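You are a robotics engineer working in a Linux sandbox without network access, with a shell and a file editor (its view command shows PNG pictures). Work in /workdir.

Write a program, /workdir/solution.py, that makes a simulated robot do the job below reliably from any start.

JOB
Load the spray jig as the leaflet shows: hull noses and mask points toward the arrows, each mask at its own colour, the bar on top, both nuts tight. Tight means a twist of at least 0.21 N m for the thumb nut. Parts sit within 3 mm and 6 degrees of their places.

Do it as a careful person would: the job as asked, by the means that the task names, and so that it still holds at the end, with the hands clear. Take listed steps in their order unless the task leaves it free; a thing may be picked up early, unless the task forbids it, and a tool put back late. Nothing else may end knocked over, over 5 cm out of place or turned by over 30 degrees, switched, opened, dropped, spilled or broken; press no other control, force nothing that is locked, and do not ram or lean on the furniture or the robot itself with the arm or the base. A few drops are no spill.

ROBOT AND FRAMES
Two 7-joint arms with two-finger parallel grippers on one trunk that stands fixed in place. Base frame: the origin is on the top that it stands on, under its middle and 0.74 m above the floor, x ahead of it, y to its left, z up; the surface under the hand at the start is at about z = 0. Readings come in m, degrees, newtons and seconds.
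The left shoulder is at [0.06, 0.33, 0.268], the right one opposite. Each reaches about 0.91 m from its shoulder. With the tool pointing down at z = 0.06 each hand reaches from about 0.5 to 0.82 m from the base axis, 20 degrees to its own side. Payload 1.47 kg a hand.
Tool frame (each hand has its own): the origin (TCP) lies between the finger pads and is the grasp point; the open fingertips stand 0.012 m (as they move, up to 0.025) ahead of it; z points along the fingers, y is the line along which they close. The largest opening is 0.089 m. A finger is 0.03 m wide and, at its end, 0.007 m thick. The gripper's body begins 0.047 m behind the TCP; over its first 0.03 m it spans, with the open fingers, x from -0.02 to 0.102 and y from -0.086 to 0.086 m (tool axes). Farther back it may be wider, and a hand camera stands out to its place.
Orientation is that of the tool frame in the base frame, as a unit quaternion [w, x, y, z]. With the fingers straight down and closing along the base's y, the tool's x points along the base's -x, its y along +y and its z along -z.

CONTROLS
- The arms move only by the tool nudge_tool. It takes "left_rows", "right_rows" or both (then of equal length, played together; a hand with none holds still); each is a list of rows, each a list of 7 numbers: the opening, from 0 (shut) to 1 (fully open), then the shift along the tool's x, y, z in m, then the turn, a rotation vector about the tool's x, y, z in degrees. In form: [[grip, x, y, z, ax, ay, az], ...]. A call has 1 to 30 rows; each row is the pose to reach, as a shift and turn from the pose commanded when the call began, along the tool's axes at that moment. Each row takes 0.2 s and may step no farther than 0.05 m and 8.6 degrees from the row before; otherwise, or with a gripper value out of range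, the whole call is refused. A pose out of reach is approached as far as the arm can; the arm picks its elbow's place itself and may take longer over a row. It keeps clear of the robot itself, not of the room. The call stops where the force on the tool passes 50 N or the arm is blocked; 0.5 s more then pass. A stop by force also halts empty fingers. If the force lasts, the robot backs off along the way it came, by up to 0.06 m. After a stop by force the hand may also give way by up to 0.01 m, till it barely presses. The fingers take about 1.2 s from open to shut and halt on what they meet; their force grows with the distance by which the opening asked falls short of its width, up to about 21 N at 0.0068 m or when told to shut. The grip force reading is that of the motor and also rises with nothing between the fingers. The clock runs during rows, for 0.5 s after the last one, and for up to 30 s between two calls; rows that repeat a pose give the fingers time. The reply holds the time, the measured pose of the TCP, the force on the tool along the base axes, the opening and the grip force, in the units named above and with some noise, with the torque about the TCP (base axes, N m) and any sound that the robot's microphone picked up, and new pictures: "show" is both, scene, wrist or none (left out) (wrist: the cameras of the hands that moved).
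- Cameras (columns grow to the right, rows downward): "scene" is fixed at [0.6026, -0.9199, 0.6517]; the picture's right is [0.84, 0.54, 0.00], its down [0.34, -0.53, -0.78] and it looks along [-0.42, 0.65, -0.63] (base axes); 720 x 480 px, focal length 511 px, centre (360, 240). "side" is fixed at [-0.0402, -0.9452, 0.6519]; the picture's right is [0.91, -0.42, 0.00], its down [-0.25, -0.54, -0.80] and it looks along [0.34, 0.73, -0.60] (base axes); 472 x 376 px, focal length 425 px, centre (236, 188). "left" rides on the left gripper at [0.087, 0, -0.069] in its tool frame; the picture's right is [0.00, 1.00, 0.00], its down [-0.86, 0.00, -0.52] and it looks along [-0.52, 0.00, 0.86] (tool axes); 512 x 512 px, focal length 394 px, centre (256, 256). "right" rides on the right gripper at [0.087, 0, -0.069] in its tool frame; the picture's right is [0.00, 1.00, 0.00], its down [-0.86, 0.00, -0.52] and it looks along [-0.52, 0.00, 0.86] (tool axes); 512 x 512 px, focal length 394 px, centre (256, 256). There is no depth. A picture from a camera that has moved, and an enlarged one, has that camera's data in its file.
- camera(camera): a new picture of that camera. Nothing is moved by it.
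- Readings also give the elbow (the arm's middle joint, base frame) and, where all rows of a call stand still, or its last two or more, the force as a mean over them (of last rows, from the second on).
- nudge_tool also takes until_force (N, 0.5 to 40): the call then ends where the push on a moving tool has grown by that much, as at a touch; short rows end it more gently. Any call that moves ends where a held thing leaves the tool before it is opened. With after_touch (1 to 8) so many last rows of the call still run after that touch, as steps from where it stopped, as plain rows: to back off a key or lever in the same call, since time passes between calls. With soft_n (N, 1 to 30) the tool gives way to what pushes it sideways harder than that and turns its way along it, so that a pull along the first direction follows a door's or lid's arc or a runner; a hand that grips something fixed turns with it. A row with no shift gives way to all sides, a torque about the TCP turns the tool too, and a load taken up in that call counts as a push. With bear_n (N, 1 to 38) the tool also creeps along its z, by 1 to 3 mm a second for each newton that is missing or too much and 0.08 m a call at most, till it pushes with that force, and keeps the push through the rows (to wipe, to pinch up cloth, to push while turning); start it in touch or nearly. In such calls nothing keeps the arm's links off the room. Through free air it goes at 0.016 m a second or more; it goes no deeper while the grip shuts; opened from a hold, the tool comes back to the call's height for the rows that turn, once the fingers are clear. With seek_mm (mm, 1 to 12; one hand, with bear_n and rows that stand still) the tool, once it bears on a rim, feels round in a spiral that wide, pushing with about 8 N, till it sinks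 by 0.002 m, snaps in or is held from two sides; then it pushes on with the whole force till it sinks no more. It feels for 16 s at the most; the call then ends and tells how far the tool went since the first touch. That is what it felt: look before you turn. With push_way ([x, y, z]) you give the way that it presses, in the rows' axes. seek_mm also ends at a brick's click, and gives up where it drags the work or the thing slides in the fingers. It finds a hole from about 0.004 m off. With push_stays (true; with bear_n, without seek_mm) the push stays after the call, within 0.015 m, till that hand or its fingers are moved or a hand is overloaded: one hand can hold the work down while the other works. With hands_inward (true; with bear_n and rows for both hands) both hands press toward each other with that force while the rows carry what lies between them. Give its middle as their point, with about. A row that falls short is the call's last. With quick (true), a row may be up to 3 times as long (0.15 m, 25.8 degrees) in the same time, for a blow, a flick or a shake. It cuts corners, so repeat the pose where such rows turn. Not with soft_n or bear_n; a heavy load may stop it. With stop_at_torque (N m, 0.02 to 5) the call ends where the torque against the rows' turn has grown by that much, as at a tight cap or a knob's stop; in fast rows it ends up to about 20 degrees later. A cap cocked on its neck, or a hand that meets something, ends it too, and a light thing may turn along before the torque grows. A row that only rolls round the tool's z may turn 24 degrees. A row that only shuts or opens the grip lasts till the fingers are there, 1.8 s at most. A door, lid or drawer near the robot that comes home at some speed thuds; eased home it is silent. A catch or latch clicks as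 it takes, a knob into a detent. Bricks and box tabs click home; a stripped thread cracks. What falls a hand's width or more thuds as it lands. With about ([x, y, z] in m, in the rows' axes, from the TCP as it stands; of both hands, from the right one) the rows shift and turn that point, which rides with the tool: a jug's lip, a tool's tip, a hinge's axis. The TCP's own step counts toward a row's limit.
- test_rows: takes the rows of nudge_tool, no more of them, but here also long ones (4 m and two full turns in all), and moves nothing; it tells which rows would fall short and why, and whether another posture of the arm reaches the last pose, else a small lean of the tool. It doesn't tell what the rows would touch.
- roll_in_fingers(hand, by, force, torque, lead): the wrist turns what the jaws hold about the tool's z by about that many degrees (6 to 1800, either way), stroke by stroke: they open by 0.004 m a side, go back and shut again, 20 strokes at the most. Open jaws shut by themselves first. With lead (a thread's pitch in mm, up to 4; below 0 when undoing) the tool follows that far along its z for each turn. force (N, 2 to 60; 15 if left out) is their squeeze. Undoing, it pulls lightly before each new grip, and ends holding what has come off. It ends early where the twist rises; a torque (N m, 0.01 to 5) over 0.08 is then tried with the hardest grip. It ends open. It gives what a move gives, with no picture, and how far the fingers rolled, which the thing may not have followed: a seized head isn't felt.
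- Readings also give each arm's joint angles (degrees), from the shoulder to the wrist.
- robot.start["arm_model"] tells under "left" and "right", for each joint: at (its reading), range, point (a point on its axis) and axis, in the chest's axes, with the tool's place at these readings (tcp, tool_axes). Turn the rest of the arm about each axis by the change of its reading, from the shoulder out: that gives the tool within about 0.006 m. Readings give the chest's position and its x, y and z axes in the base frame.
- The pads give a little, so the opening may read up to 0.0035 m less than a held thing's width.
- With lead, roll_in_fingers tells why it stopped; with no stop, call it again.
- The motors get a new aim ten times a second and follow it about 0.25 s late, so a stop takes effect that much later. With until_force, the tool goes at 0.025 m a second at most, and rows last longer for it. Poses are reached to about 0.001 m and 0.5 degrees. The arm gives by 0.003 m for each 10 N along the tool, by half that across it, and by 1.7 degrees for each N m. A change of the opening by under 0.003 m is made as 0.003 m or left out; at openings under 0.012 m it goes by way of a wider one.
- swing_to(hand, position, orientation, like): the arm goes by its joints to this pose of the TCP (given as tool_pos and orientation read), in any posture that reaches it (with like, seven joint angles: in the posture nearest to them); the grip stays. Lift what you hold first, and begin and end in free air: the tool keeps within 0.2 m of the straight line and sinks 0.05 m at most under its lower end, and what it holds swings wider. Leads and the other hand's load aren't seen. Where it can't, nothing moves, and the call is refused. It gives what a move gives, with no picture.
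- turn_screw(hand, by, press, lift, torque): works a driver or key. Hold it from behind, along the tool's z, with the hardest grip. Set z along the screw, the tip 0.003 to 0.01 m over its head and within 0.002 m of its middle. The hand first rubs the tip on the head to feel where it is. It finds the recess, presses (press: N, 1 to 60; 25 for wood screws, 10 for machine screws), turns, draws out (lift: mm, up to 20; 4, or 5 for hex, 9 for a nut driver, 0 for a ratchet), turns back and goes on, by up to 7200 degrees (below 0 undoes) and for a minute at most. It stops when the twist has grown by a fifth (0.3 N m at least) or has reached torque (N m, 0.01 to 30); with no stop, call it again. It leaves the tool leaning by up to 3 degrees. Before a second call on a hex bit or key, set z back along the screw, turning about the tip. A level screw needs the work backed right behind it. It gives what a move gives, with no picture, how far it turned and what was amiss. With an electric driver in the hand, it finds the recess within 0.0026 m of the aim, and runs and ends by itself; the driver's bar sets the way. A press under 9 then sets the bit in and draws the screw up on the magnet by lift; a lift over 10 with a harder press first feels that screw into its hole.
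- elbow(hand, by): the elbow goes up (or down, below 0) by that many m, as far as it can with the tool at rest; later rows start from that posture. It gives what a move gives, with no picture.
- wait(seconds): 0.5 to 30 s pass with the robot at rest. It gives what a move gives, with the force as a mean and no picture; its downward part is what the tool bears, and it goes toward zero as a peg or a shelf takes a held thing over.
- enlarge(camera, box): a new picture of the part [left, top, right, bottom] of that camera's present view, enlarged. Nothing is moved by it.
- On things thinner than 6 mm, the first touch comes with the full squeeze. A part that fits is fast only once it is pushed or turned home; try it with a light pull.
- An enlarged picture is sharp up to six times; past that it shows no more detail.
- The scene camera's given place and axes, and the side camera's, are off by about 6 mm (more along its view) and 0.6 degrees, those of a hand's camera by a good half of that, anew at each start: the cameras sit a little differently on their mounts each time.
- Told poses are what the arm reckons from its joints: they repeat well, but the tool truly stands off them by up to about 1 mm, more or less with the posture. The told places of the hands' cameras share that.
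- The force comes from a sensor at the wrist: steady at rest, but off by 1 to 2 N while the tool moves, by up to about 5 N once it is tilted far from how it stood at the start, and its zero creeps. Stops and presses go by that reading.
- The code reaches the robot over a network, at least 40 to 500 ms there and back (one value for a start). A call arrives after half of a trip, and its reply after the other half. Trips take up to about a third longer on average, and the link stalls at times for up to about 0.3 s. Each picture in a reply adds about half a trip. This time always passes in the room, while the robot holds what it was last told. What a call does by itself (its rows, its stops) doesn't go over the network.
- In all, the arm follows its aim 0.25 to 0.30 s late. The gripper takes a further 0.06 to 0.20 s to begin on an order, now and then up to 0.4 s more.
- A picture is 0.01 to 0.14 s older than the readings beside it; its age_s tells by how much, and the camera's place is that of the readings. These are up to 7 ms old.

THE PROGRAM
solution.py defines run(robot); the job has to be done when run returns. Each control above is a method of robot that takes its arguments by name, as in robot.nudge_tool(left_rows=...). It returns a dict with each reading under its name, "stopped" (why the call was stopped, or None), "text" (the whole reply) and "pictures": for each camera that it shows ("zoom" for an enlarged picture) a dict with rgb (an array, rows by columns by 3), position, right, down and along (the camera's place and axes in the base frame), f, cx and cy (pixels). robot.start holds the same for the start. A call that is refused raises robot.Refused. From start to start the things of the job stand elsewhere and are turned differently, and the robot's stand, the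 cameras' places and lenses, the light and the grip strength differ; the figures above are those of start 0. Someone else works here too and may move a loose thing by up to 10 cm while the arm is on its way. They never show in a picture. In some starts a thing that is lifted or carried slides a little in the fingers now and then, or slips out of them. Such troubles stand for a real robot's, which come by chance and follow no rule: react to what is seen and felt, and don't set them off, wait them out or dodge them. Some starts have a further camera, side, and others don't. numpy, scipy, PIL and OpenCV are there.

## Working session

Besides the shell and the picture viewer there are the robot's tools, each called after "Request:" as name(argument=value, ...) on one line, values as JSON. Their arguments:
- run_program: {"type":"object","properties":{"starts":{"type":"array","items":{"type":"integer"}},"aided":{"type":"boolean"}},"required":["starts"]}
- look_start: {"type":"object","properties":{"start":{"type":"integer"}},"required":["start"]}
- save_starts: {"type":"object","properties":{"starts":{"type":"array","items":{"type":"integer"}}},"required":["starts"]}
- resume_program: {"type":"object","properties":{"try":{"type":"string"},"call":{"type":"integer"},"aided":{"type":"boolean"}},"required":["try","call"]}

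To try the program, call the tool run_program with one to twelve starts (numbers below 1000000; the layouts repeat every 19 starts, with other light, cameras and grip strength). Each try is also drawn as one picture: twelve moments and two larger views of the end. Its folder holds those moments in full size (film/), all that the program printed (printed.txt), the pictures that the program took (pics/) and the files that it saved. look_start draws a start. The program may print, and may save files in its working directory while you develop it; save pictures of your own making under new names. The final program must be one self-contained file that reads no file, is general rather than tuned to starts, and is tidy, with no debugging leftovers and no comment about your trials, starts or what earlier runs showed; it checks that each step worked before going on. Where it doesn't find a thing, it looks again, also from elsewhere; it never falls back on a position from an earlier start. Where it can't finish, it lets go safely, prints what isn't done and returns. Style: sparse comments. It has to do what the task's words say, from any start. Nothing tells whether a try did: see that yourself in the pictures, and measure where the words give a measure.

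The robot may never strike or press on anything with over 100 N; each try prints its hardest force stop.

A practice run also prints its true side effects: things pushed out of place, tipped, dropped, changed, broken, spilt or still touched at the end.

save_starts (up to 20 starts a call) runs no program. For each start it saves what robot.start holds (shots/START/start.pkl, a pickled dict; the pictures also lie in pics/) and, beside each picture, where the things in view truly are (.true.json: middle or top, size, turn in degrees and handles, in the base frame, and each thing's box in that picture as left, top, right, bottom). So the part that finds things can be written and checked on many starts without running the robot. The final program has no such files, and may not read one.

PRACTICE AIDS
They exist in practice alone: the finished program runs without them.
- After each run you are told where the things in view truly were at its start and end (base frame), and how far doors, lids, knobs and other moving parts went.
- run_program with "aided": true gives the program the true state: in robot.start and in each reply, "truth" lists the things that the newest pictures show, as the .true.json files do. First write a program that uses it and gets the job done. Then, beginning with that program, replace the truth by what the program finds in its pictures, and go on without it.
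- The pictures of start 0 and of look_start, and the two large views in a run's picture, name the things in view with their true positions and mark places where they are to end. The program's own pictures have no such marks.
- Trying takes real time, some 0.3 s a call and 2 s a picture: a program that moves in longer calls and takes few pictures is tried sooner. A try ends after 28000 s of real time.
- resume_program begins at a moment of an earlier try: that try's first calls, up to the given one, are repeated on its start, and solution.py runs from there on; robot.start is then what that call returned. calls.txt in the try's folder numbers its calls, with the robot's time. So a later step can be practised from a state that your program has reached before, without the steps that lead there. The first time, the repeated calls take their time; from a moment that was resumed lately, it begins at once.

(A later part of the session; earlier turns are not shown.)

```bash
cd /workdir; sed -n 1,420p src/40_job.py
```

```text
# ---------------------------------------------------------------- the job

HOVER, NEAR = 0.105, 0.04
PLATE, MASK_FLOOR, BAR_FLOOR, BAR_TOP, NUT_REST = 0.014, 0.0275, 0.0565, 0.0685, 0.076
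PITCH = 1.25
TWISTS, LAST_TWIST = (0.3, 0.3, 0.27, 0.25, 0.235), 0.42
NUDGES = ((0, 0, -4), (0, 0, 4), (-3, 0, 0), (3, 0, 0), (-12, 0, 0), (12, 0, 0), (-20, 0, 180))
PITCHES = np.radians([-36, -24, -12, 0, 13, 26, 40])
BITES = list(product((0, 6, -6, 12, -12), (10, 6, 2)))
TIP_CORNERS = grid((-15, 15), (0,), 25)
PINCH = frame((0, 0, 0.018))
MEETINGS, BACK = ((0.3, 0, 0.27), (0.35, 0, 0.27), (0.35, 0, 0.45)), frame((0, 0, -0.08))


@dataclass
class Plan:
    """A way to move a part: the postures are those over it, after the lift, and over its goal."""
    cost: float
    hand: str
    grip: np.ndarray
    goal: int
    over: np.ndarray
    lifted: np.ndarray
    arrived: np.ndarray


def hover_over(goal, part):
    return raised(goal, max(HOVER - goal[2, 3], part.handling.depth + 0.035))


def descent(goal, part, grip):
    return between(hover_over(goal, part) @ grip, goal @ grip, 0.035, first=True)


def approach(part, grip):
    """Tool frames for the first look at a part, for the last look, and for taking it."""
    low, last = part.pose @ grip, part.pose @ frame((0, 0, NEAR)) @ grip
    aside = frame(part.handling.peek * low[:3, 0] * (1, 1, 0))
    return aside @ raised(last, HOVER - NEAR), last, low


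def squeeze(opening, frames, boxes):
    """The cost of taking the hand through frames among low things."""
    shape = hand_balls(opening)
    return float(crowding(box_gap(np.stack([carry_balls(f, shape) for f in frames]), boxes).min()))


def outcomes(axis):
    """The cost of letting a nut go at each of the pitches, for its axis in the tool's frame.

    From a tilt under 70 degrees it falls upright, from over 110 on its head; in between it stays on its rim.
    """
    tilts = np.arccos(np.clip(-(ry(PITCHES) @ axis)[:, 2], -1, 1)) / DEG
    return np.interp(tilts, (0, 45, 70, 90, 110, 180), (0, 1, 6, 6, 10, 6)) + np.abs(PITCHES)


def release(pitch, held):
    """The tool's frame, at a pitch, that sets a nut down on the origin; held is the nut's frame in the tool's."""
    tool = fingers_down(0, 0, 0, 0) @ frame(axes=ry(pitch))
    lowest = carry(tool, np.vstack([carry(held, TUMBLED_NUT.corners), TIP_CORNERS]))[:, 2].min()
    return frame(-np.r_[(tool @ held @ HUB)[:2, 3], lowest]) @ tool


def looking_down(x, y, z, yaws):
    return [fingers_down(x, y, z, yaw) @ inv(MOUNT) for yaw in yaws]


def distinct(plans, count):
    """The cheapest plans that differ from each other."""
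    kept = []
    for plan in sorted(plans, key=lambda p: p.cost):
        unlike = (np.abs(np.r_[plan.lifted - k.lifted, plan.arrived - k.arrived]).max() > 25 * DEG for k in kept)
        if len(kept) < count and plan.cost < np.inf and all(unlike):
            kept.append(plan)
    return kept


class Job:
    def __init__(self, robot):
        self.room = Room()
        self.rig = Rig(robot, self.room)
        self.eyes = {hand: Eye() for hand in HANDS}
        self.hulls = [Part(*HULL_LIES) for _ in NESTS]
        self.masks = {colour: Part(*lies) for colour, lies in MASK_LIES.items()}
        self.bar = Part(*BAR_LIES)
        self.nuts = [Part(*NUT_LIES) for _ in range(2)]
        self.parts = [self.bar, *self.masks.values(), *self.hulls, *self.nuts]
        self.jig, self.jig_lost = None, False
        self.nest_of = {}
        self.tried, self.tight = [], []
        self.held = None

    def do(self):
        views = self.persist(self.survey)
        for hand in HANDS:
            self.persist(self.calibrate, hand)
        self.room.survey(views)
        self.take_stock(views)
        for parts in (self.hulls, list(self.masks.values()), [self.bar]):
            for _ in parts:
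                self.persist(self.load, parts)
        for _ in self.nuts:
            self.persist(self.fasten)

    def persist(self, step, *args, attempts=20):
        for attempt in range(attempts):
            try:
                return step(*args, attempt=attempt)
            except Trouble as trouble:
                print(f"{step.__name__}: {trouble}")
                self.let_go()
        raise Trouble(f"{step.__name__} failed {attempts} times")

    def seats(self, part):
        """Where in the jig a part may go."""
        def at(parts, y):
            return [p.seat for p in parts if p.seat is not None and abs(p.seat[1, 3] - y * MM) < 0.02]

        if part.kind is HULL:
            return [flat(0, y * MM, 0, PLATE) for y in NESTS if not at(self.hulls, y)]
        if part.kind is BAR:
            return [flat(0, 0, yaw * DEG, BAR_FLOOR) for yaw in (-90, 90)]
        if part.kind is NUT:
            return [flat(0, y * MM, yaw * DEG, NUT_REST) for y in (-STUD, STUD) if not at(self.nuts, y)
                    for yaw in (0, 90, 180, 270)]
        hull, = at(self.hulls, self.nest_of[part.kind.name])
        return [flat(0.6 * hull[0, 3], hull[1, 3], 0, MASK_FLOOR)]

    def undone(self):
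        return ([f"{part.kind.name} not in place" for part in self.parts if part.seat is None]
                + ["nut not tight" for nut in self.nuts if nut.seat is not None and nut not in self.tight])

    # ------------------------------------------------------------ looking

    def look(self, hand):
        picture = self.rig.picture(hand)
        return View(self.eyes[hand], picture, self.rig.tool(hand)[:3, 3], self.rig.width(hand))

    def withdraw(self):
        for hand in sorted(HANDS, key=lambda hand: -abs(self.rig.tool(hand)[1, 3])):
            self.rig.park(hand)

    def overview(self):
        """Pictures from high above, with the jaws open and shut so as to see past them."""
        self.withdraw()
        views = []
        for hand in HANDS:
            for opening in (FULL_OPENING, 0.0):
                self.rig.jaws(hand, opening)
                views.append(self.look(hand))
        return views

    def vantages(self):
        """Closer views over the whole table, one after the other."""
        low, high = self.room.bounds(0.0)
        for y in np.linspace(high[1] - 0.12, low[1] + 0.12, 5):
            hand = HANDS[bool(y < 0)]
            self.rig.park(other_hand(hand))
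            for x in (0.18, high[0] - 0.14):
                try:
                    self.rig.jaws(hand, FULL_OPENING)
                    self.rig.reach(hand, looking_down(x, y, 0.5, np.arange(0, 360, 30) * DEG))
                except Trouble:
                    continue
                yield [self.look(hand)]

    def survey(self, attempt):
        views = self.overview()
        self.room.survey(views)
        self.find_jig(views, 0.65)
        return views

    def find_jig(self, overview, needed, turns=None):
        for views in chain([overview], self.vantages()):
            views = [view.without(self.room.screen()) for view in views]
            score, place = search(views, JIG, *self.room.bounds(), turns=turns)[0]
            if score > needed:
                self.jig_lost = False
                return self.set_jig(place)
        raise Trouble("the jig isn't in sight")

    def set_jig(self, place):
        self.jig = flat(*place[:2, 3], yaw_of(place), place[2, 3])
        for part in self.parts:
            if part.seat is not None:
                part.pose = self.jig @ part.seat

    def take_stock(self, views, heights=(0.0,), last_resort=False):
        """Finds the parts whose poses aren't known; as a last resort also fallen or half hidden ones."""
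        views = [view.without(self.room.screen(0.02)) for view in views]
        for part in self.parts:
            if part.pose is None:
                found = [(score, lie, pose) for lie in (part.lies if last_resort else part.lies[:1])
                         for score, pose in self.spot(part, lie.kind, views, *self.room.bounds(), heights)
                         if last_resort or score > 0.86 or not lie.kind.round]
                _, part.lie, part.pose = max(found, key=lambda one: one[0], default=(0, part.lies[0], None))

    def others(self, part=None):
        return [other for other in self.parts if other is not part and other.pose is not None]

    def ground(self, pose):
        """The height of what is under a place: the table or the jig's plate."""
        return PLATE * (box_gap(np.r_[pose[:2, 3], 0.01, 0][None, None], [box(self.jig, JIG.corners)])[0] < 0)

    def spot(self, part, kind, views, low, high, heights):
        """Scores and likely poses of a part, the best first; other parts that could pass for it are left out."""
        alike = [other.outline() for other in self.others(part) if other.kind.colour == kind.colour]
        views = [view.without(alike) for view in views]
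        found = sorted((one for z in heights for one in search(views, kind, low, high, z, 2)), key=lambda one: -one[0])
        return [(score, pose) for score, pose in found
                if score > 0.62 and self.room.open_at(pose[:3, 3]) and pose[2, 3] >= self.ground(pose)]

    def find(self, parts):
        """Looks for the parts over the whole table, then from elsewhere."""
        for part in self.parts:
            if part.seat is None:
                part.pose = None
        overview = self.overview()
        if self.jig_lost:
            self.find_jig(overview, 0.45, yaw_of(self.jig) + np.array([-0.7, 0.7]))
        taken = []
        for views in chain([overview], self.vantages()):
            self.take_stock(views)
            self.take_stock(views, (PLATE, 0.04))
            if all(part.pose is not None for part in parts):
                return
            taken += views
        self.take_stock(taken, (0.0, PLATE), last_resort=True)

    def calibrate(self, hand, attempt):
        """Looks at the empty jig from several sides, to learn the camera's mount and the nests' colours."""
        if attempt:
            self.find_jig(self.overview(), 0.65)
        self.rig.park(other_hand(hand))
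        self.rig.jaws(hand, FULL_OPENING)
        views, places = [], []
        first = yaw_of(self.rig.tool(hand)) + attempt * 25 * DEG
        for turn, z in ((-100, 0.2), (-20, 0.14), (20, 0.21), (100, 0.16), (180, 0.19)):
            yaws = first + (turn + np.array([0, -20, 20])) * DEG
            try:
                self.rig.reach(hand, [fingers_down(*self.jig[:2, 3], z, yaw) @ flat(-0.01, 0) for yaw in yaws])
            except Trouble:
                continue
            views.append(self.look(hand))
            middle, yaw = self.jig[:2, 3], yaw_of(self.jig)
            places.append(search(views[-1:], JIG, middle - 0.022, middle + 0.022, turns=(yaw - 0.08, yaw + 0.08))[0][1])
        if len(views) < 3:
            raise Trouble(f"the {hand} hand can't get over the jig")
        self.set_jig(calibrate(views, JIG, places))
        arrows = np.stack([carry(self.jig, grid((62, 66, 70, 74), (y - 4, y, y + 4), 14.2)) for y in NESTS])
        for colour, mask in MASKS.items():
            match = np.multiply(*mosaic(views, [view.likeness(colour, 1.5) for view in views], arrows))
            self.nest_of[mask.name] = NESTS[match.mean(1).argmax()]
        if len(set(self.nest_of.values())) < len(NESTS):
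            raise Trouble("the arrows' colours are unclear")

    def see_jig(self, view):
        view = view.without([part.outline() for part in self.others()])
        seen = fit(view, JIG.edges, self.jig, leeway(1.2, 0.5, 0.1, 0.5), 0.0025)
        if seen.support < 0.7:
            nudges = ((0, 0, 0), (4, 0, 0), (-4, 0, 0), (0, 4, 0), (0, -4, 0), (0, 0, 1), (0, 0, -1))
            guesses = [self.jig @ flat(x * MM, y * MM, yaw * DEG) for x, y, yaw in nudges]
            loose = best_fit(view, JIG.edges, guesses, leeway(5, 0.5, 0.1, 3), 0.006)
            seen = loose if loose.support > seen.support + 0.08 else seen
        if seen.support < 0.4:
            self.jig_lost = True
            raise Trouble("the jig isn't where it was")
        self.set_jig(seen.pose)

    def see_stud(self, view, seat):
        guess = self.jig @ flat(*seat[:2, 3])
        guesses = [guess @ flat(x * MM, y * MM) for x in (0, -3, 3) for y in (0, -4, 4, -8, 8)]
        seen = best_fit(view, STUD_TIP, guesses, leeway(1.2, 0.2, 0.05, 0.01), 0.0025)
        if seen.support < 0.5:
            raise Trouble("the stud isn't seen")
        self.set_jig(frame((seen.pose - guess)[:3, 3]) @ self.jig)

    def nearby(self, view, part, kind, heights):
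        near = part.pose[:2, 3]
        return [place for _, place in self.spot(part, kind, [view], near - 0.13, near + 0.13, heights)]

    def fit_level(self, view, part, kind):
        """Fits a kind of thing, on the table or the plate, near where a part was last seen."""
        nudges = circle(2.5, 6, 0) / MM if kind.round else NUDGES
        guesses = [place @ flat(x * MM, y * MM, yaw * DEG)
                   for place in self.nearby(view, part, kind, [self.ground(part.pose)])[:1]
                   for x, y, yaw in ((0, 0, 0), *nudges)]
        return best_fit(view, kind.edges, guesses, kind.leeway(3, 0.5, 0.3, 4))

    def fit_part(self, view, part):
        """How a part lies, and its fit: flat on some side, or else leaning on something."""
        fits = {lie: self.fit_level(view, part, lie.kind) for lie in part.lies}
        likeliest = max(fits, key=lambda lie: fits[lie].support)
        lie = likeliest if fits[likeliest].support > 0.65 else part.lie
        seen = fits[lie]
        if seen.support < 0.78:
            guesses = [part.pose] + [place @ small(np.r_[0, 0, 0, tilt, 0] * 10 * DEG)
                                     for place in self.nearby(view, part, lie.kind, np.arange(6) * PLATE)[:3]
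                                     for tilt in ((0, 0), (1, 0), (-1, 0), (0, 1), (0, -1))]
            loose = best_fit(view, lie.kind.edges, guesses, lie.kind.leeway(4, 6, 8, 5), 0.005)
            seen = loose if loose.support > seen.support + 0.1 else seen
        return lie, seen

    def fit_nut(self, view, nut):
        """How a nut lies, and its fit: on either face, or else at any tilt."""
        lie, seen = max(((lie, self.fit_level(view, nut, lie.kind)) for lie in (UPRIGHT, UPTURNED)),
                        key=lambda one: one[1].support)
        for heights in ([self.ground(nut.pose)], np.arange(6) * PLATE):
            for place in self.nearby(view, nut, TUMBLED_NUT, heights)[:len(heights)] if seen.support < 0.8 else ():
                loose = fit_tumbled(view, place)
                if loose.support > seen.support + 0.08:
                    lie, seen = UPRIGHT if tilt_of(loose.pose) < 8 * DEG else TUMBLED, loose
                    if tilt_of(seen.pose) > 172 * DEG:
                        lie, seen.pose = UPTURNED, seen.pose @ inv(UPTURNED.upright)
        return lie, seen

    def see_loose(self, view, part):
        """Measures a part near where it was last seen."""
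        is_nut, last = part in self.nuts, part.pose
        part.lie, seen = (self.fit_nut if is_nut else self.fit_part)(view, part)
        kind = part.kind
        if seen.support < (0.65 if is_nut else 0.5):
            part.pose = None
            raise Trouble(f"the {kind.name} isn't where it was")
        part.pose = toward(view, seen.pose, max(0, -carry(seen.pose, kind.corners)[:, 2].min()))
        turn = yaw_of(inv(part.pose) @ last)
        part.pose = part.pose @ flat(0, 0, round(turn / kind.period) * kind.period)

    def see_held(self, view, part):
        """Measures how a part sits in the fingers; it can sag and swivel between them."""
        pinch = part.grip @ PINCH
        edges, guess = placed(inv(pinch), part.kind.edges), view.tool @ PINCH
        swivel = 0.01 if part.kind.round else 3 if part.handling is BY_KNOB else 0.6
        freedom = np.r_[0.6 * MM, 0.6 * MM, 2 * MM, np.array([0.6, 2, swivel]) * DEG]
        guesses = [guess @ small((0, 0, sag * MM, 0, tilt * DEG, 0)) for sag in (0, 3, 6, -3) for tilt in (0, -4, 4)]
        seen = best_fit(view, edges, guesses, freedom, 0.003)
        if seen.support < 0.65:
            loose = best_fit(view, edges, guesses, freedom * (8, 2, 3, 3, 5, 3), 0.007)
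            seen = loose if loose.support > seen.support + 0.1 else seen
        if seen.support < 0.5:
            raise Trouble(f"the {part.kind.name} has shifted in the fingers")
        part.pose = seen.pose @ inv(pinch)
        part.grip = inv(part.pose) @ view.tool

    # ------------------------------------------------------------ planning

    def clutter(self, part):
        """Boxes round the low things that the fingers must miss when they take a part."""
        return ([box(self.jig, corners) for corners in FIXTURES]
                + [box(other.pose, other.kind.corners) for other in self.others(part)])

    def laden(self, hand, part, grip):
        return self.rig.space(hand, np.vstack([hand_balls(part.handling.width), part.balls(grip)]), True)

    def setbacks(self, part):
        """The plans that have failed on a part where it lies."""
        return [plan for place, plan in self.tried if np.linalg.norm((place - part.pose)[:3, 3]) < 0.02]

    def options(self, hand, part, grip, goals, over, lifted, cost):
        plans, studs = [], [box(self.jig, corners) for corners in STUDS]
        for n, goal in enumerate(goals):
            way = descent(goal, part, grip)
            arrived, _, strain = self.laden(hand, part, grip).stands(way)
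            total = (cost[:, None] + strain + 0.8 * np.abs(lifted[:, None] - arrived) @ TRAVEL
                     + squeeze(part.handling.release, way, studs))
            for i, j in zip(*np.unravel_index(np.argsort(total, None)[:60], total.shape)):
                plans.append(Plan(total[i, j], hand, grip, n, over[i], lifted[i], arrived[j]))
        return plans

    def feasible(self, part, plans, count, tries):
        for plan in distinct(plans, count):
            space = self.laden(plan.hand, part, plan.grip)
            if space.route(plan.lifted, plan.arrived, FLOOR, self.rig.rng, LEVEL, tries):
                return plan
        return None

    def plan(self, part, goals):
        """Chooses the hand, the grip and the goal for a part; what has failed before counts against a choice."""
        opening, plans = part.handling.opening, []
        grips = [(cost + squeeze(opening, between(*approach(part, grip)[1:], 0.01), self.clutter(part)), grip)
                 for cost, grip in part.handling.grips]
        for cost, grip in sorted(grips, key=lambda pair: pair[0]):
            if cost == np.inf:
                break
            plan = self.feasible(part, [plan for plan in plans if plan.cost < cost + 3], 10, 0)
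            if plan:
                return plan
            first, last, low = approach(part, grip)
            way = between(first, last, 0.04, first=True) + [low, last, raised(last, HOVER - NEAR)]
            for hand in HANDS:
                over, lifted, strain = self.rig.space(hand, hand_balls(opening), True).stands(way)
                strain += cost + 0.5 * self.rig.effort(hand, over)
                for failed in self.setbacks(part):
                    if failed.hand == hand:
                        strain += 1 + 2 * (failed.grip is grip) + 3 * (np.abs(over - failed.over).max(1) < 25 * DEG)
                if len(over):
                    plans += self.options(hand, part, grip, goals, over, lifted, strain)
        return self.feasible(part, plans, 25, 0) or self.feasible(part, plans, 8, 150)

    def stand(self, part, grips, way, price, checked=slice(None)):
        """The plan with the most room to go through way(grip) at a part; price sees to the rest of the hand."""
        plans, priced = [], [(grip, price(grip)) for grip in grips]
        for hand in HANDS:
            space = self.rig.space(hand, hand_balls(part.handling.opening)[checked], True)
            for grip, cost in (pair for pair in priced if pair[1] < np.inf):
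                over, _, strain = space.stands(way(grip))
                cost += strain + 0.5 * self.rig.effort(hand, over) + 0.5 * over[:, 6] ** 2
                for failed in self.setbacks(part):
                    cost += (failed.hand == hand) * (1 + 3 * (np.abs(over - failed.over).max(1) < 25 * DEG))
                plans += [Plan(c, hand, grip, 0, q, q, q) for c, q in zip(cost, over) if c < np.inf]
        return min(plans, key=lambda plan: plan.cost, default=None)

    def clearings(self, part):
        """Free places on the table, within easy reach, where a part can be put down and taken anew."""
        spots = floor_grid(np.arange(0.22, 0.52, 0.03), np.arange(-0.42, 0.45, 0.03), 0.01).reshape(-1, 3)
        gap = box_gap(np.c_[spots, np.zeros(len(spots))][:, None], self.room.tall() + self.clutter(part))
        elsewhere = np.linalg.norm(spots - part.pose[:3, 3], axis=1) > 0.08
        usable = elsewhere & (gap > part.kind.corners[:, 0].max() + 0.03)
        spots = sorted(spots[usable], key=lambda spot: np.hypot(spot[0] - 0.4, spot[1] - 0.5 * part.pose[1, 3]))
```

```bash
cd /workdir; sed -n 421,814p src/40_job.py
```

```text
        return [flat(x, y, yaw * DEG) for x, y, _ in spots[:9:3] for yaw in (0, 90, 180, 270)]

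    # ------------------------------------------------------------ handling

    def load(self, parts, attempt):
        """Puts one more of the parts in its place."""
        parts = [part for part in parts if part.seat is None]
        if self.jig_lost or attempt % 6 == 5 or any(part.pose is None for part in parts):
            self.find(parts)
        seen = sorted((part for part in parts if part.pose is not None), key=self.urgency)
        for part in seen:
            if part.lie is TUMBLED:
                self.inspect(part)
            if part.fallen:
                if self.turn_over(part):
                    raise Trouble(f"the {part.kind.name} had to be turned over")
                continue
            seats = self.seats(part)
            plan = self.plan(part, [self.jig @ seat for seat in seats])
            if plan and (len(self.setbacks(part)) < 4 or not self.relay(part)):
                self.take(part, plan)
                self.convey(plan.hand, part, [self.jig @ seats[plan.goal]])
                self.insert(plan.hand, part, seats[plan.goal])
                self.check_seat(plan.hand, part, seats[plan.goal])
                return part
            if plan or self.relay(part):
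                raise Trouble(f"the {part.kind.name} had to be put down on the way")
        if not seen:
            raise Trouble(f"the {parts[0].kind.name} isn't in sight")
        if seen[0] in self.nuts and self.pluck(seen[0]):
            raise Trouble("the nut had to be laid anew")
        self.drag(seen[0])
        raise Trouble(f"the {seen[0].kind.name} had to be slid clear")

    def urgency(self, part):
        """What lies on the jig goes first, then what lies closest to an arm's foot."""
        reach = min(np.linalg.norm((part.pose[:3, 3] - arm.shoulder)[:2]) for arm in self.rig.arms.values())
        return len(self.setbacks(part)) // 3, part.pose[2, 3] < 0.003, reach

    def relay(self, part):
        """Takes a part up, to be put down where it is easier to get at."""
        goals = self.clearings(part)
        plan = self.plan(part, goals)
        if plan:
            self.take(part, plan)
            self.held = (plan.hand, part, goals[plan.goal])
        return plan is not None

    def go_over(self, part, plan):
        if plan is None:
            raise Trouble(f"there is no room for a hand at the {part.kind.name}")
        self.tried.append((part.pose, plan))
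        self.rig.park(other_hand(plan.hand))
        self.rig.rise(plan.hand)
        self.rig.jaws(plan.hand, part.handling.opening)
        self.rig.travel(plan.hand, plan.over)

    def confirm(self, hand, part):
        """Measures a part from close by; the plan for it is dropped if it lies otherwise than was thought."""
        lie, pose = part.lie, part.pose
        self.see_loose(self.look(hand), part)
        distance, angle = apart(pose, part.pose)
        tipped = part.lie is not lie or abs(tilt_of(part.pose) - tilt_of(pose)) > 4 * DEG
        if tipped or distance > 0.012 or angle > 12 * DEG:
            self.tried.pop()
            raise Trouble(f"the {part.kind.name} lies otherwise than planned for")

    def drag(self, part):
        """Presses on a part that the fingers can't get round, and slides it to where there is more room."""
        rig, boxes, balls = self.rig, self.clutter(part) + self.room.tall(WALL_GAP), part.balls(inv(part.pose))
        shifts = circle(45, 24, 0)
        gaps = np.array([box_gap(balls + share * np.c_[shifts, np.zeros(24)][:, None], boxes)
                         for share in (0, 0.25, 0.5, 0.75, 1)])
        scrape = np.maximum(0, np.minimum(gaps[0], 0) - gaps.min(0))
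        remoteness = np.linalg.norm(part.pose[:3, 3] + shifts - (0.35, 0, 0), axis=1)
        shift = frame(shifts[np.argmax(np.minimum(gaps[-1], 0.03) - 5 * scrape - 0.1 * remoteness)])

        def way(grip):
            top = carry(part.pose, (0, 0, part.kind.edges[0][..., 2].max()))
            if part.lie is TUMBLED:
                top = np.r_[(part.pose @ HUB)[:2, 3], part.outline()[:, 2].max()]
            press = fingers_down(*top, 0) @ inv(grip)
            near = raised(press, 0.02)
            return [near @ frame((0, 0, -0.06 / grip[2, 2])), near, press, shift @ press, raised(shift @ press, 0.08)]

        def price(grip):
            return squeeze(0, way(grip), boxes) + abs(grip[0, 3]) / 0.01 + 8 * tilt_of(grip)

        grips = [frame(np.array([x, -np.sign(lean) * 7, 25]) * MM, turn_about(0, lean * DEG) @ rz(yaw * DEG))
                 for x in (0, -11, 11) for lean in (0, -35, 35) for yaw in range(0, 360, 30)]
        plan = self.stand(part, grips, way, price, PALM)
        self.go_over(part, plan)
        self.confirm(plan.hand, part)
        rig.jaws(plan.hand, 0.0)
        above, near, press, _, _ = way(plan.grip)
        rig.glide(plan.hand, above, near)
        if abs(rig.feel(plan.hand, raised(press, -0.006), 4) - 0.006) > 0.005:
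            raise Trouble(f"the fingers didn't meet the {part.kind.name}")
        rig.play(plan.hand, between(rig.aim[plan.hand], shift @ rig.aim[plan.hand], 0.003), bear_n=5,
                 push_way=plan.grip[:3, 2].tolist())
        part.pose = shift @ part.pose

    def pinches(self, nut, pose):
        """Costs and tool frames for pinching a nut across its head or by its faces."""
        hub, axis = (pose @ HUB)[:3, 3], pose[:3, 2]
        boxes, floor = self.clutter(nut) + self.room.tall(WALL_GAP), nut.outline()[:, 2].min()
        for yaw, pitch in product(np.arctan2(axis[1], axis[0]) + np.arange(0, 360, 15) * DEG, PITCHES):
            aim = fingers_down(*hub, yaw) @ frame(axes=ry(pitch))
            own = axis @ aim[:3, :3]
            skew = min(abs(own[1]), 0.5 * np.hypot(own[0], own[2])) / 0.1
            bites = [(abs(x) / 6 + (10 - depth) / 4, aim @ frame(np.array([x, 0, depth - 25]) * MM))
                     for x, depth in BITES if skew < 2]
            bites = [(cost + squeeze(TUMBLED.handling.opening, [tool], boxes), tool) for cost, tool in bites
                     if carry(tool, TIP_CORNERS)[:, 2].min() > floor + MM]
            cost, tool = min(bites, key=lambda bite: bite[0], default=(np.inf, None))
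            if cost < np.inf:
                yield cost + skew + abs(pitch) + outcomes(own).min(), tool

    def inspect(self, part):
        """Measures a part from wherever there is room for a hand above it."""
        perches = [grip_at(0, 130, yaw) @ flat(x * MM, y * MM)
                   for x, y in ((0, 0), (60, 0), (30, 60), (30, -60)) for yaw in range(0, 360, 30)]
        plan = self.stand(part, perches, lambda perch: [frame(part.pose[:3, 3]) @ perch],
                          lambda perch: np.hypot(*perch[:2, 3]) / 0.03)
        self.go_over(part, plan)
        self.see_loose(self.look(plan.hand), part)

    def pluck(self, nut):
        """Takes up a nut however it lies, if it can, and puts it down in the open and nearer to upright."""
        rig, opening = self.rig, TUMBLED.handling.opening
        if nut.lie is not TUMBLED:
            self.inspect(nut)
        pose = nut.pose @ UPTURNED.upright if nut.lie is UPTURNED else nut.pose
        plan = self.stand(nut, list(self.pinches(nut, pose)),
                          lambda pinch: [raised(pinch[1], z) for z in (HOVER, 0.05, 0)], lambda pinch: pinch[0], PALM)
        if plan is None:
            return False
        nut.lie, nut.pose, hand, (_, tool) = TUMBLED, pose, plan.hand, plan.grip
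        self.go_over(nut, plan)
        rig.settle(hand, raised(tool, 0.035))
        if rig.feel(hand, tool, 4, 0.003) > 4 * MM:
            raise Trouble("the fingers didn't get down to the nut")
        if not 0.008 < rig.jaws(hand, 0.0) < 0.033:
            rig.jaws(hand, opening)
            raise Trouble("the fingers missed the nut")
        held = inv(rig.tool(hand)) @ nut.pose
        nut.grip, self.held = inv(held), (hand, nut, nut.pose)
        rig.glide(hand, raised(rig.tool(hand), HOVER))
        clearings, clutter, pitches = self.clearings(nut), self.clutter(nut), PITCHES[outcomes(held[:3, 2]).argsort()]
        tools = [place @ release(pitch, held) for pitch in pitches for place in clearings]
        goal = self.convey(hand, nut, [tool @ held for tool in tools if squeeze(opening, [tool], clutter) < np.inf])
        self.held = (hand, nut, goal)
        self.put_down(hand, nut, goal)
        return True

    def take(self, part, plan):
        rig, hand, name = self.rig, plan.hand, part.kind.name
        self.go_over(part, plan)
        self.confirm(hand, part)
        _, last, low = approach(part, plan.grip)
        rig.glide(hand, raised(last, HOVER - NEAR), last)
        view = self.look(hand)
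        if fit(view, part.kind.edges, part.pose, leeway(0.8, 0.5, 0.3, 0.8), 0.002).support < 0.5:
            self.see_loose(view, part)
            raise Trouble(f"the {name} has been moved")
        rig.settle(hand, last)
        if rig.feel(hand, low, 5) > 2 * MM:
            raise Trouble(f"the fingers didn't get down to the {name}")
        rig.settle(hand, low, 0.8 * MM)
        if abs(rig.jaws(hand, 0.0) - part.handling.width) > 2.5 * MM:
            rig.jaws(hand, part.handling.opening)
            raise Trouble(f"the grip on the {name} is wrong")
        part.grip, self.held = plan.grip, (hand, part, part.pose)
        rig.glide(hand, last, raised(last, HOVER - NEAR))
        if not self.holds(hand, part):
            raise Trouble(f"the {name} has slipped")
        if not part.fallen:
            self.see_held(self.look(hand), part)

    def convey(self, hand, part, goals):
        """Carries a part till it hovers over the first of the goals that can be reached, and tells which."""
        here = self.rig.joints(hand)[None]
        for goal in goals:
            plans = self.options(hand, part, part.grip, [goal], here, here, np.zeros(1))
            plan = self.feasible(part, plans, 12, 0) or self.feasible(part, plans, 6, 300)
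            if plan:
                self.rig.travel(hand, plan.arrived, part.balls(part.grip))
                return goal
        raise Trouble(f"no way to carry the {part.kind.name}")

    def insert(self, hand, part, seat):
        """Aims by the pictures and lowers the part by touch, till it goes all the way down."""
        rig, how = self.rig, part.handling
        for x, y in how.trials:
            rig.glide(hand, hover_over(self.jig @ seat, part) @ part.grip)
            view = self.look(hand)
            self.see_held(view, part)
            self.see_jig(view)
            if part.kind is NUT:
                self.see_stud(view, seat)
            goal = self.jig @ seat @ flat(x * MM, y * MM)
            above = raised(goal, how.depth + 0.01)
            rig.glide(hand, above @ part.grip)
            self.see_held(self.look(hand), part)
            rig.settle(hand, above @ part.grip, 0.4 * MM, 0.2 * DEG)
            height = rig.feel(hand, raised(goal, -0.004) @ part.grip, 5, 0.0025) - 0.004
            if how.seek and 0.002 < height < how.depth + 0.002 and self.holds(hand, part):
                height = rig.feel(hand, raised(goal, -0.005) @ part.grip, 9, 0.0015) - 0.005
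                if height > 0.002 and self.holds(hand, part):
                    height -= rig.seek(hand, how.seek)
            if height < 0.003 or not self.holds(hand, part):
                part.pose, self.held = self.jig @ seat, None
                rig.jaws(hand, how.release)
                return
            print(f"the {part.kind.name} stopped {height / MM:.0f} mm above its place")
            rig.glide(hand, raised(rig.tool(hand), 0.012))
        raise Trouble(f"the {part.kind.name} doesn't go in")

    def holds(self, hand, part):
        """Judged by the width at which the jaws halt, since their force may dip while a part slides."""
        return abs(self.rig.jaws(hand, 0.0) - part.handling.width) < 0.004

    def check_seat(self, hand, part, seat):
        if part.kind is NUT:
            # A nut catches in the thread at once; it is checked when it is tightened.
            part.seat = seat.copy()
            return
        self.rig.glide(hand, raised(self.rig.tool(hand), 0.085))
        view = self.look(hand)
        self.see_jig(view)
        seen = fit(view, part.kind.edges, self.jig @ seat, part.kind.leeway(1.5, 1.5, 1, 2))
        part.pose, off = seen.pose, six_of(inv(self.jig @ seat) @ seen.pose)
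        if (seen.support < 0.55 or np.hypot(*off[:2]) > 2.2 * MM or off[2] > 2.5 * MM
                or np.hypot(*off[3:5]) > 3 * DEG or abs(off[5]) > 4 * DEG):
            raise Trouble(f"the {part.kind.name} doesn't sit right")
        part.seat = seat @ flat(*off[:2]) if part.kind is HULL else seat.copy()

    def let_go(self):
        """Puts down what is still held, at the worst right where it is, and lifts the hands clear."""
        for attempt in range(4):
            try:
                if self.held:
                    hand, part, place = self.held
                    self.put_down(hand, part, place if attempt < 2 else self.below(hand, part))
                for hand in HANDS:
                    self.rig.rise(hand)
                return
            except Trouble as trouble:
                print(f"letting go: {trouble}")

    def below(self, hand, part):
        """The place right under a held part; level only if the arm has room to turn it so."""
        tool = self.rig.tool(hand)
        pose = tool @ inv(part.grip)
        level = flat(*pose[:2, 3], yaw_of(pose))
        way = between(tool, hover_over(level, part) @ part.grip, 0.03) + descent(level, part, part.grip)
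        if self.laden(hand, part, part.grip).trace(self.rig.joints(hand), way)[1][0] < np.inf:
            return level
        return raised(pose, -carry(pose, part.kind.corners)[:, 2].min())

    def put_down(self, hand, part, place):
        rig = self.rig
        if rig.jaws(hand, 0.0) < 2 * MM:
            part.pose = self.held = None
            return
        bottom = carry(rig.tool(hand) @ inv(part.grip), part.kind.corners)[:, 2].min()
        if np.linalg.norm((rig.tool(hand) @ inv(part.grip) - place)[:2, 3]) > 0.03:
            rig.glide(hand, raised(rig.tool(hand), max(0, HOVER - bottom)))
            place = self.convey(hand, part, [place, *self.clearings(part)])
        above = hover_over(place, part) @ part.grip
        if rig.tool(hand)[2, 3] > above[2, 3] - 0.01:
            rig.glide(hand, above)
        rig.feel(hand, raised(place, -0.006) @ part.grip, 4, 0.003)
        rig.jaws(hand, part.handling.opening)
        part.pose, self.held = place, None

    def meeting(self, giver, part, catch):
        """The posture in which one hand offers a part so that the other can get at it, low down if possible."""
        rig, taker, choices = self.rig, other_hand(giver), [(np.inf, None)]
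        side = rig.arms[giver].shoulder * (0, 1, 0)
        facing = Rotation.align_vectors([unit(side)], [unit((catch - part.grip)[:3, 2])])[0].as_matrix()
        for point, spin in product(MEETINGS, np.arange(0, 360, 30) * DEG):
            place = frame(point, ry(spin) @ facing)
            q, _, strain = self.laden(giver, part, part.grip).stands([place @ part.grip])
            _, _, catching = rig.space(taker, None, True).stands([place @ catch @ BACK, place @ catch])
            choices += zip(strain + rig.effort(giver, q) + catching.min(initial=np.inf) + 20 * point[2], q)
        q = min(choices, key=lambda choice: choice[0])[1]
        if q is None:
            raise Trouble(f"the hands can't pass the {part.kind.name}")
        return q

    def turn_over(self, part):
        """Takes up a part that lies the wrong way, if it can, and passes it to the other hand the right way up."""
        rig, lie, place = self.rig, part.lie, [*self.clearings(part), part.pose][0]
        plan = self.plan(part, [part.pose])
        if plan is None:
            return False
        self.take(part, plan)
        giver, taker, how = plan.hand, other_hand(plan.hand), part.lies[0].handling
        shape, holding = hand_balls(how.opening), inv(lie.upright) @ part.grip
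        grip = max(lie.catches, key=lambda grip: ball_gap(carry_balls(holding, shape), carry_balls(grip, shape)))
        rig.travel(giver, self.meeting(giver, part, lie.upright @ grip), part.balls(part.grip))
        catch = rig.tool(giver) @ inv(holding) @ grip
        rig.jaws(taker, how.opening)
        rig.reach(taker, [catch @ BACK])
        rig.settle(taker, catch @ frame((0, 0, -0.025)))
        rig.feel(taker, catch, 4)
        passed = abs(rig.jaws(taker, 0.0) - how.width) < 0.003 and apart(rig.tool(taker), catch)[0] < 0.006
        leaving = giver if passed else taker
        rig.jaws(leaving, (part.handling if passed else how).opening)
        if passed:
            part.lie, part.pose, part.grip = part.lies[0], catch @ inv(grip), grip
            self.held = (taker, part, place)
        rig.glide(leaving, rig.tool(leaving) @ BACK)
        rig.park(leaving)
        return True

    # ------------------------------------------------------------ the nuts

    def see_nut(self, hand, nut):
        """Measures how high a nut stands on its stud."""
        view = self.look(hand)
        self.see_jig(view)
        guesses = [frame(self.jig[:3, :3] @ nudge) @ nut.pose for nudge in grid((0, -4, 4), (0, -5, 5), 0, -4, 4)]
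        seen = best_fit(view, NUT.edges, guesses, leeway(0.7, 3, 0.3, 0.01), 0.003)
        if seen.support < 0.6:
            self.see_stud(view, nut.seat)
            nut.pose = nut.seat = None
            raise Trouble("the nut isn't on its stud")
        height = seen.pose[2, 3]
        nut.seat[2, 3] = np.clip(height - self.jig[2, 3], BAR_TOP, NUT_REST + 0.002)
        self.set_jig(frame((seen.pose - nut.pose)[:3, 3] * (1, 1, 0)) @ self.jig)
        return height - self.jig[2, 3]

    def fasten(self, attempt):
        """Puts one more nut on its stud, unless one is waiting there, and tightens it."""
        waiting = [nut for nut in self.nuts if nut.seat is not None and nut not in self.tight]
        self.tighten(waiting[0] if waiting else self.load(self.nuts, attempt))

    def tighten(self, nut):
        rig = self.rig
        if self.jig_lost:
            self.find([])

        def way(grip):
            low = frame(nut.pose[:3, 3]) @ grip
            turned = [low @ flat(0, 0, turn) for turn in np.r_[30:91:30, 60:-91:-30] * DEG]
            return [raised(low, 0.07), raised(low, 0.03), low, *turned]

        plan = self.stand(nut, [grip_at(0, 27.1, yaw) for yaw in range(0, 360, 45)], way, lambda grip: 0)
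        self.go_over(nut, plan)
        hand = plan.hand
        height = self.see_nut(hand, nut)

        def hold():
            return flat(*nut.pose[:2, 3], z=max(height, BAR_TOP)) @ plan.grip

        rig.glide(hand, raised(hold(), 0.02))
        if rig.feel(hand, hold(), 5) > 2 * MM:
            raise Trouble("the fingers didn't get down to the nut")
        twists, tight = list(TWISTS), False
        while twists and not tight:
            rig.settle(hand, hold(), 0.4 * MM)
            reply = rig.roll(hand, 540, PITCH, twists.pop(0) if height < BAR_TOP - MM else twists[0])
            height -= max(reply.get("fingers rolled", 0), 90) / 360 * PITCH * MM
            tight = "torque asked" in (reply["stopped"] or "")
            if reply["stopped"] and not tight:
                break
            rig.turn_back(hand, hold())
        if tight:
            # A last pull, at which the fingers slip round the nut.
            rig.settle(hand, hold(), 0.4 * MM)
            rig.roll(hand, 120, PITCH, LAST_TWIST)
        rig.glide(hand, raised(rig.tool(hand), 0.07))
        nut.seat[2, 3] = max(height, BAR_TOP)
        if self.see_nut(hand, nut) > BAR_TOP + 2 * MM:
            raise Trouble("the nut hasn't gone down")
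        if not tight:
            raise Trouble("the nut's twist stayed too low")
        self.tight.append(nut)


def run(robot):
    job = Job(robot)
    try:
        job.do()
    except (Trouble, ValueError) as trouble:
        print(f"Giving up: {trouble}")
    job.let_go()
    try:
        job.withdraw()
    except Trouble as trouble:
        print(f"The hands stay just above the work: {trouble}")
    print("Not done: " + ", ".join(job.undone()) if job.undone() else "The jig is loaded and both nuts are tight.")
```

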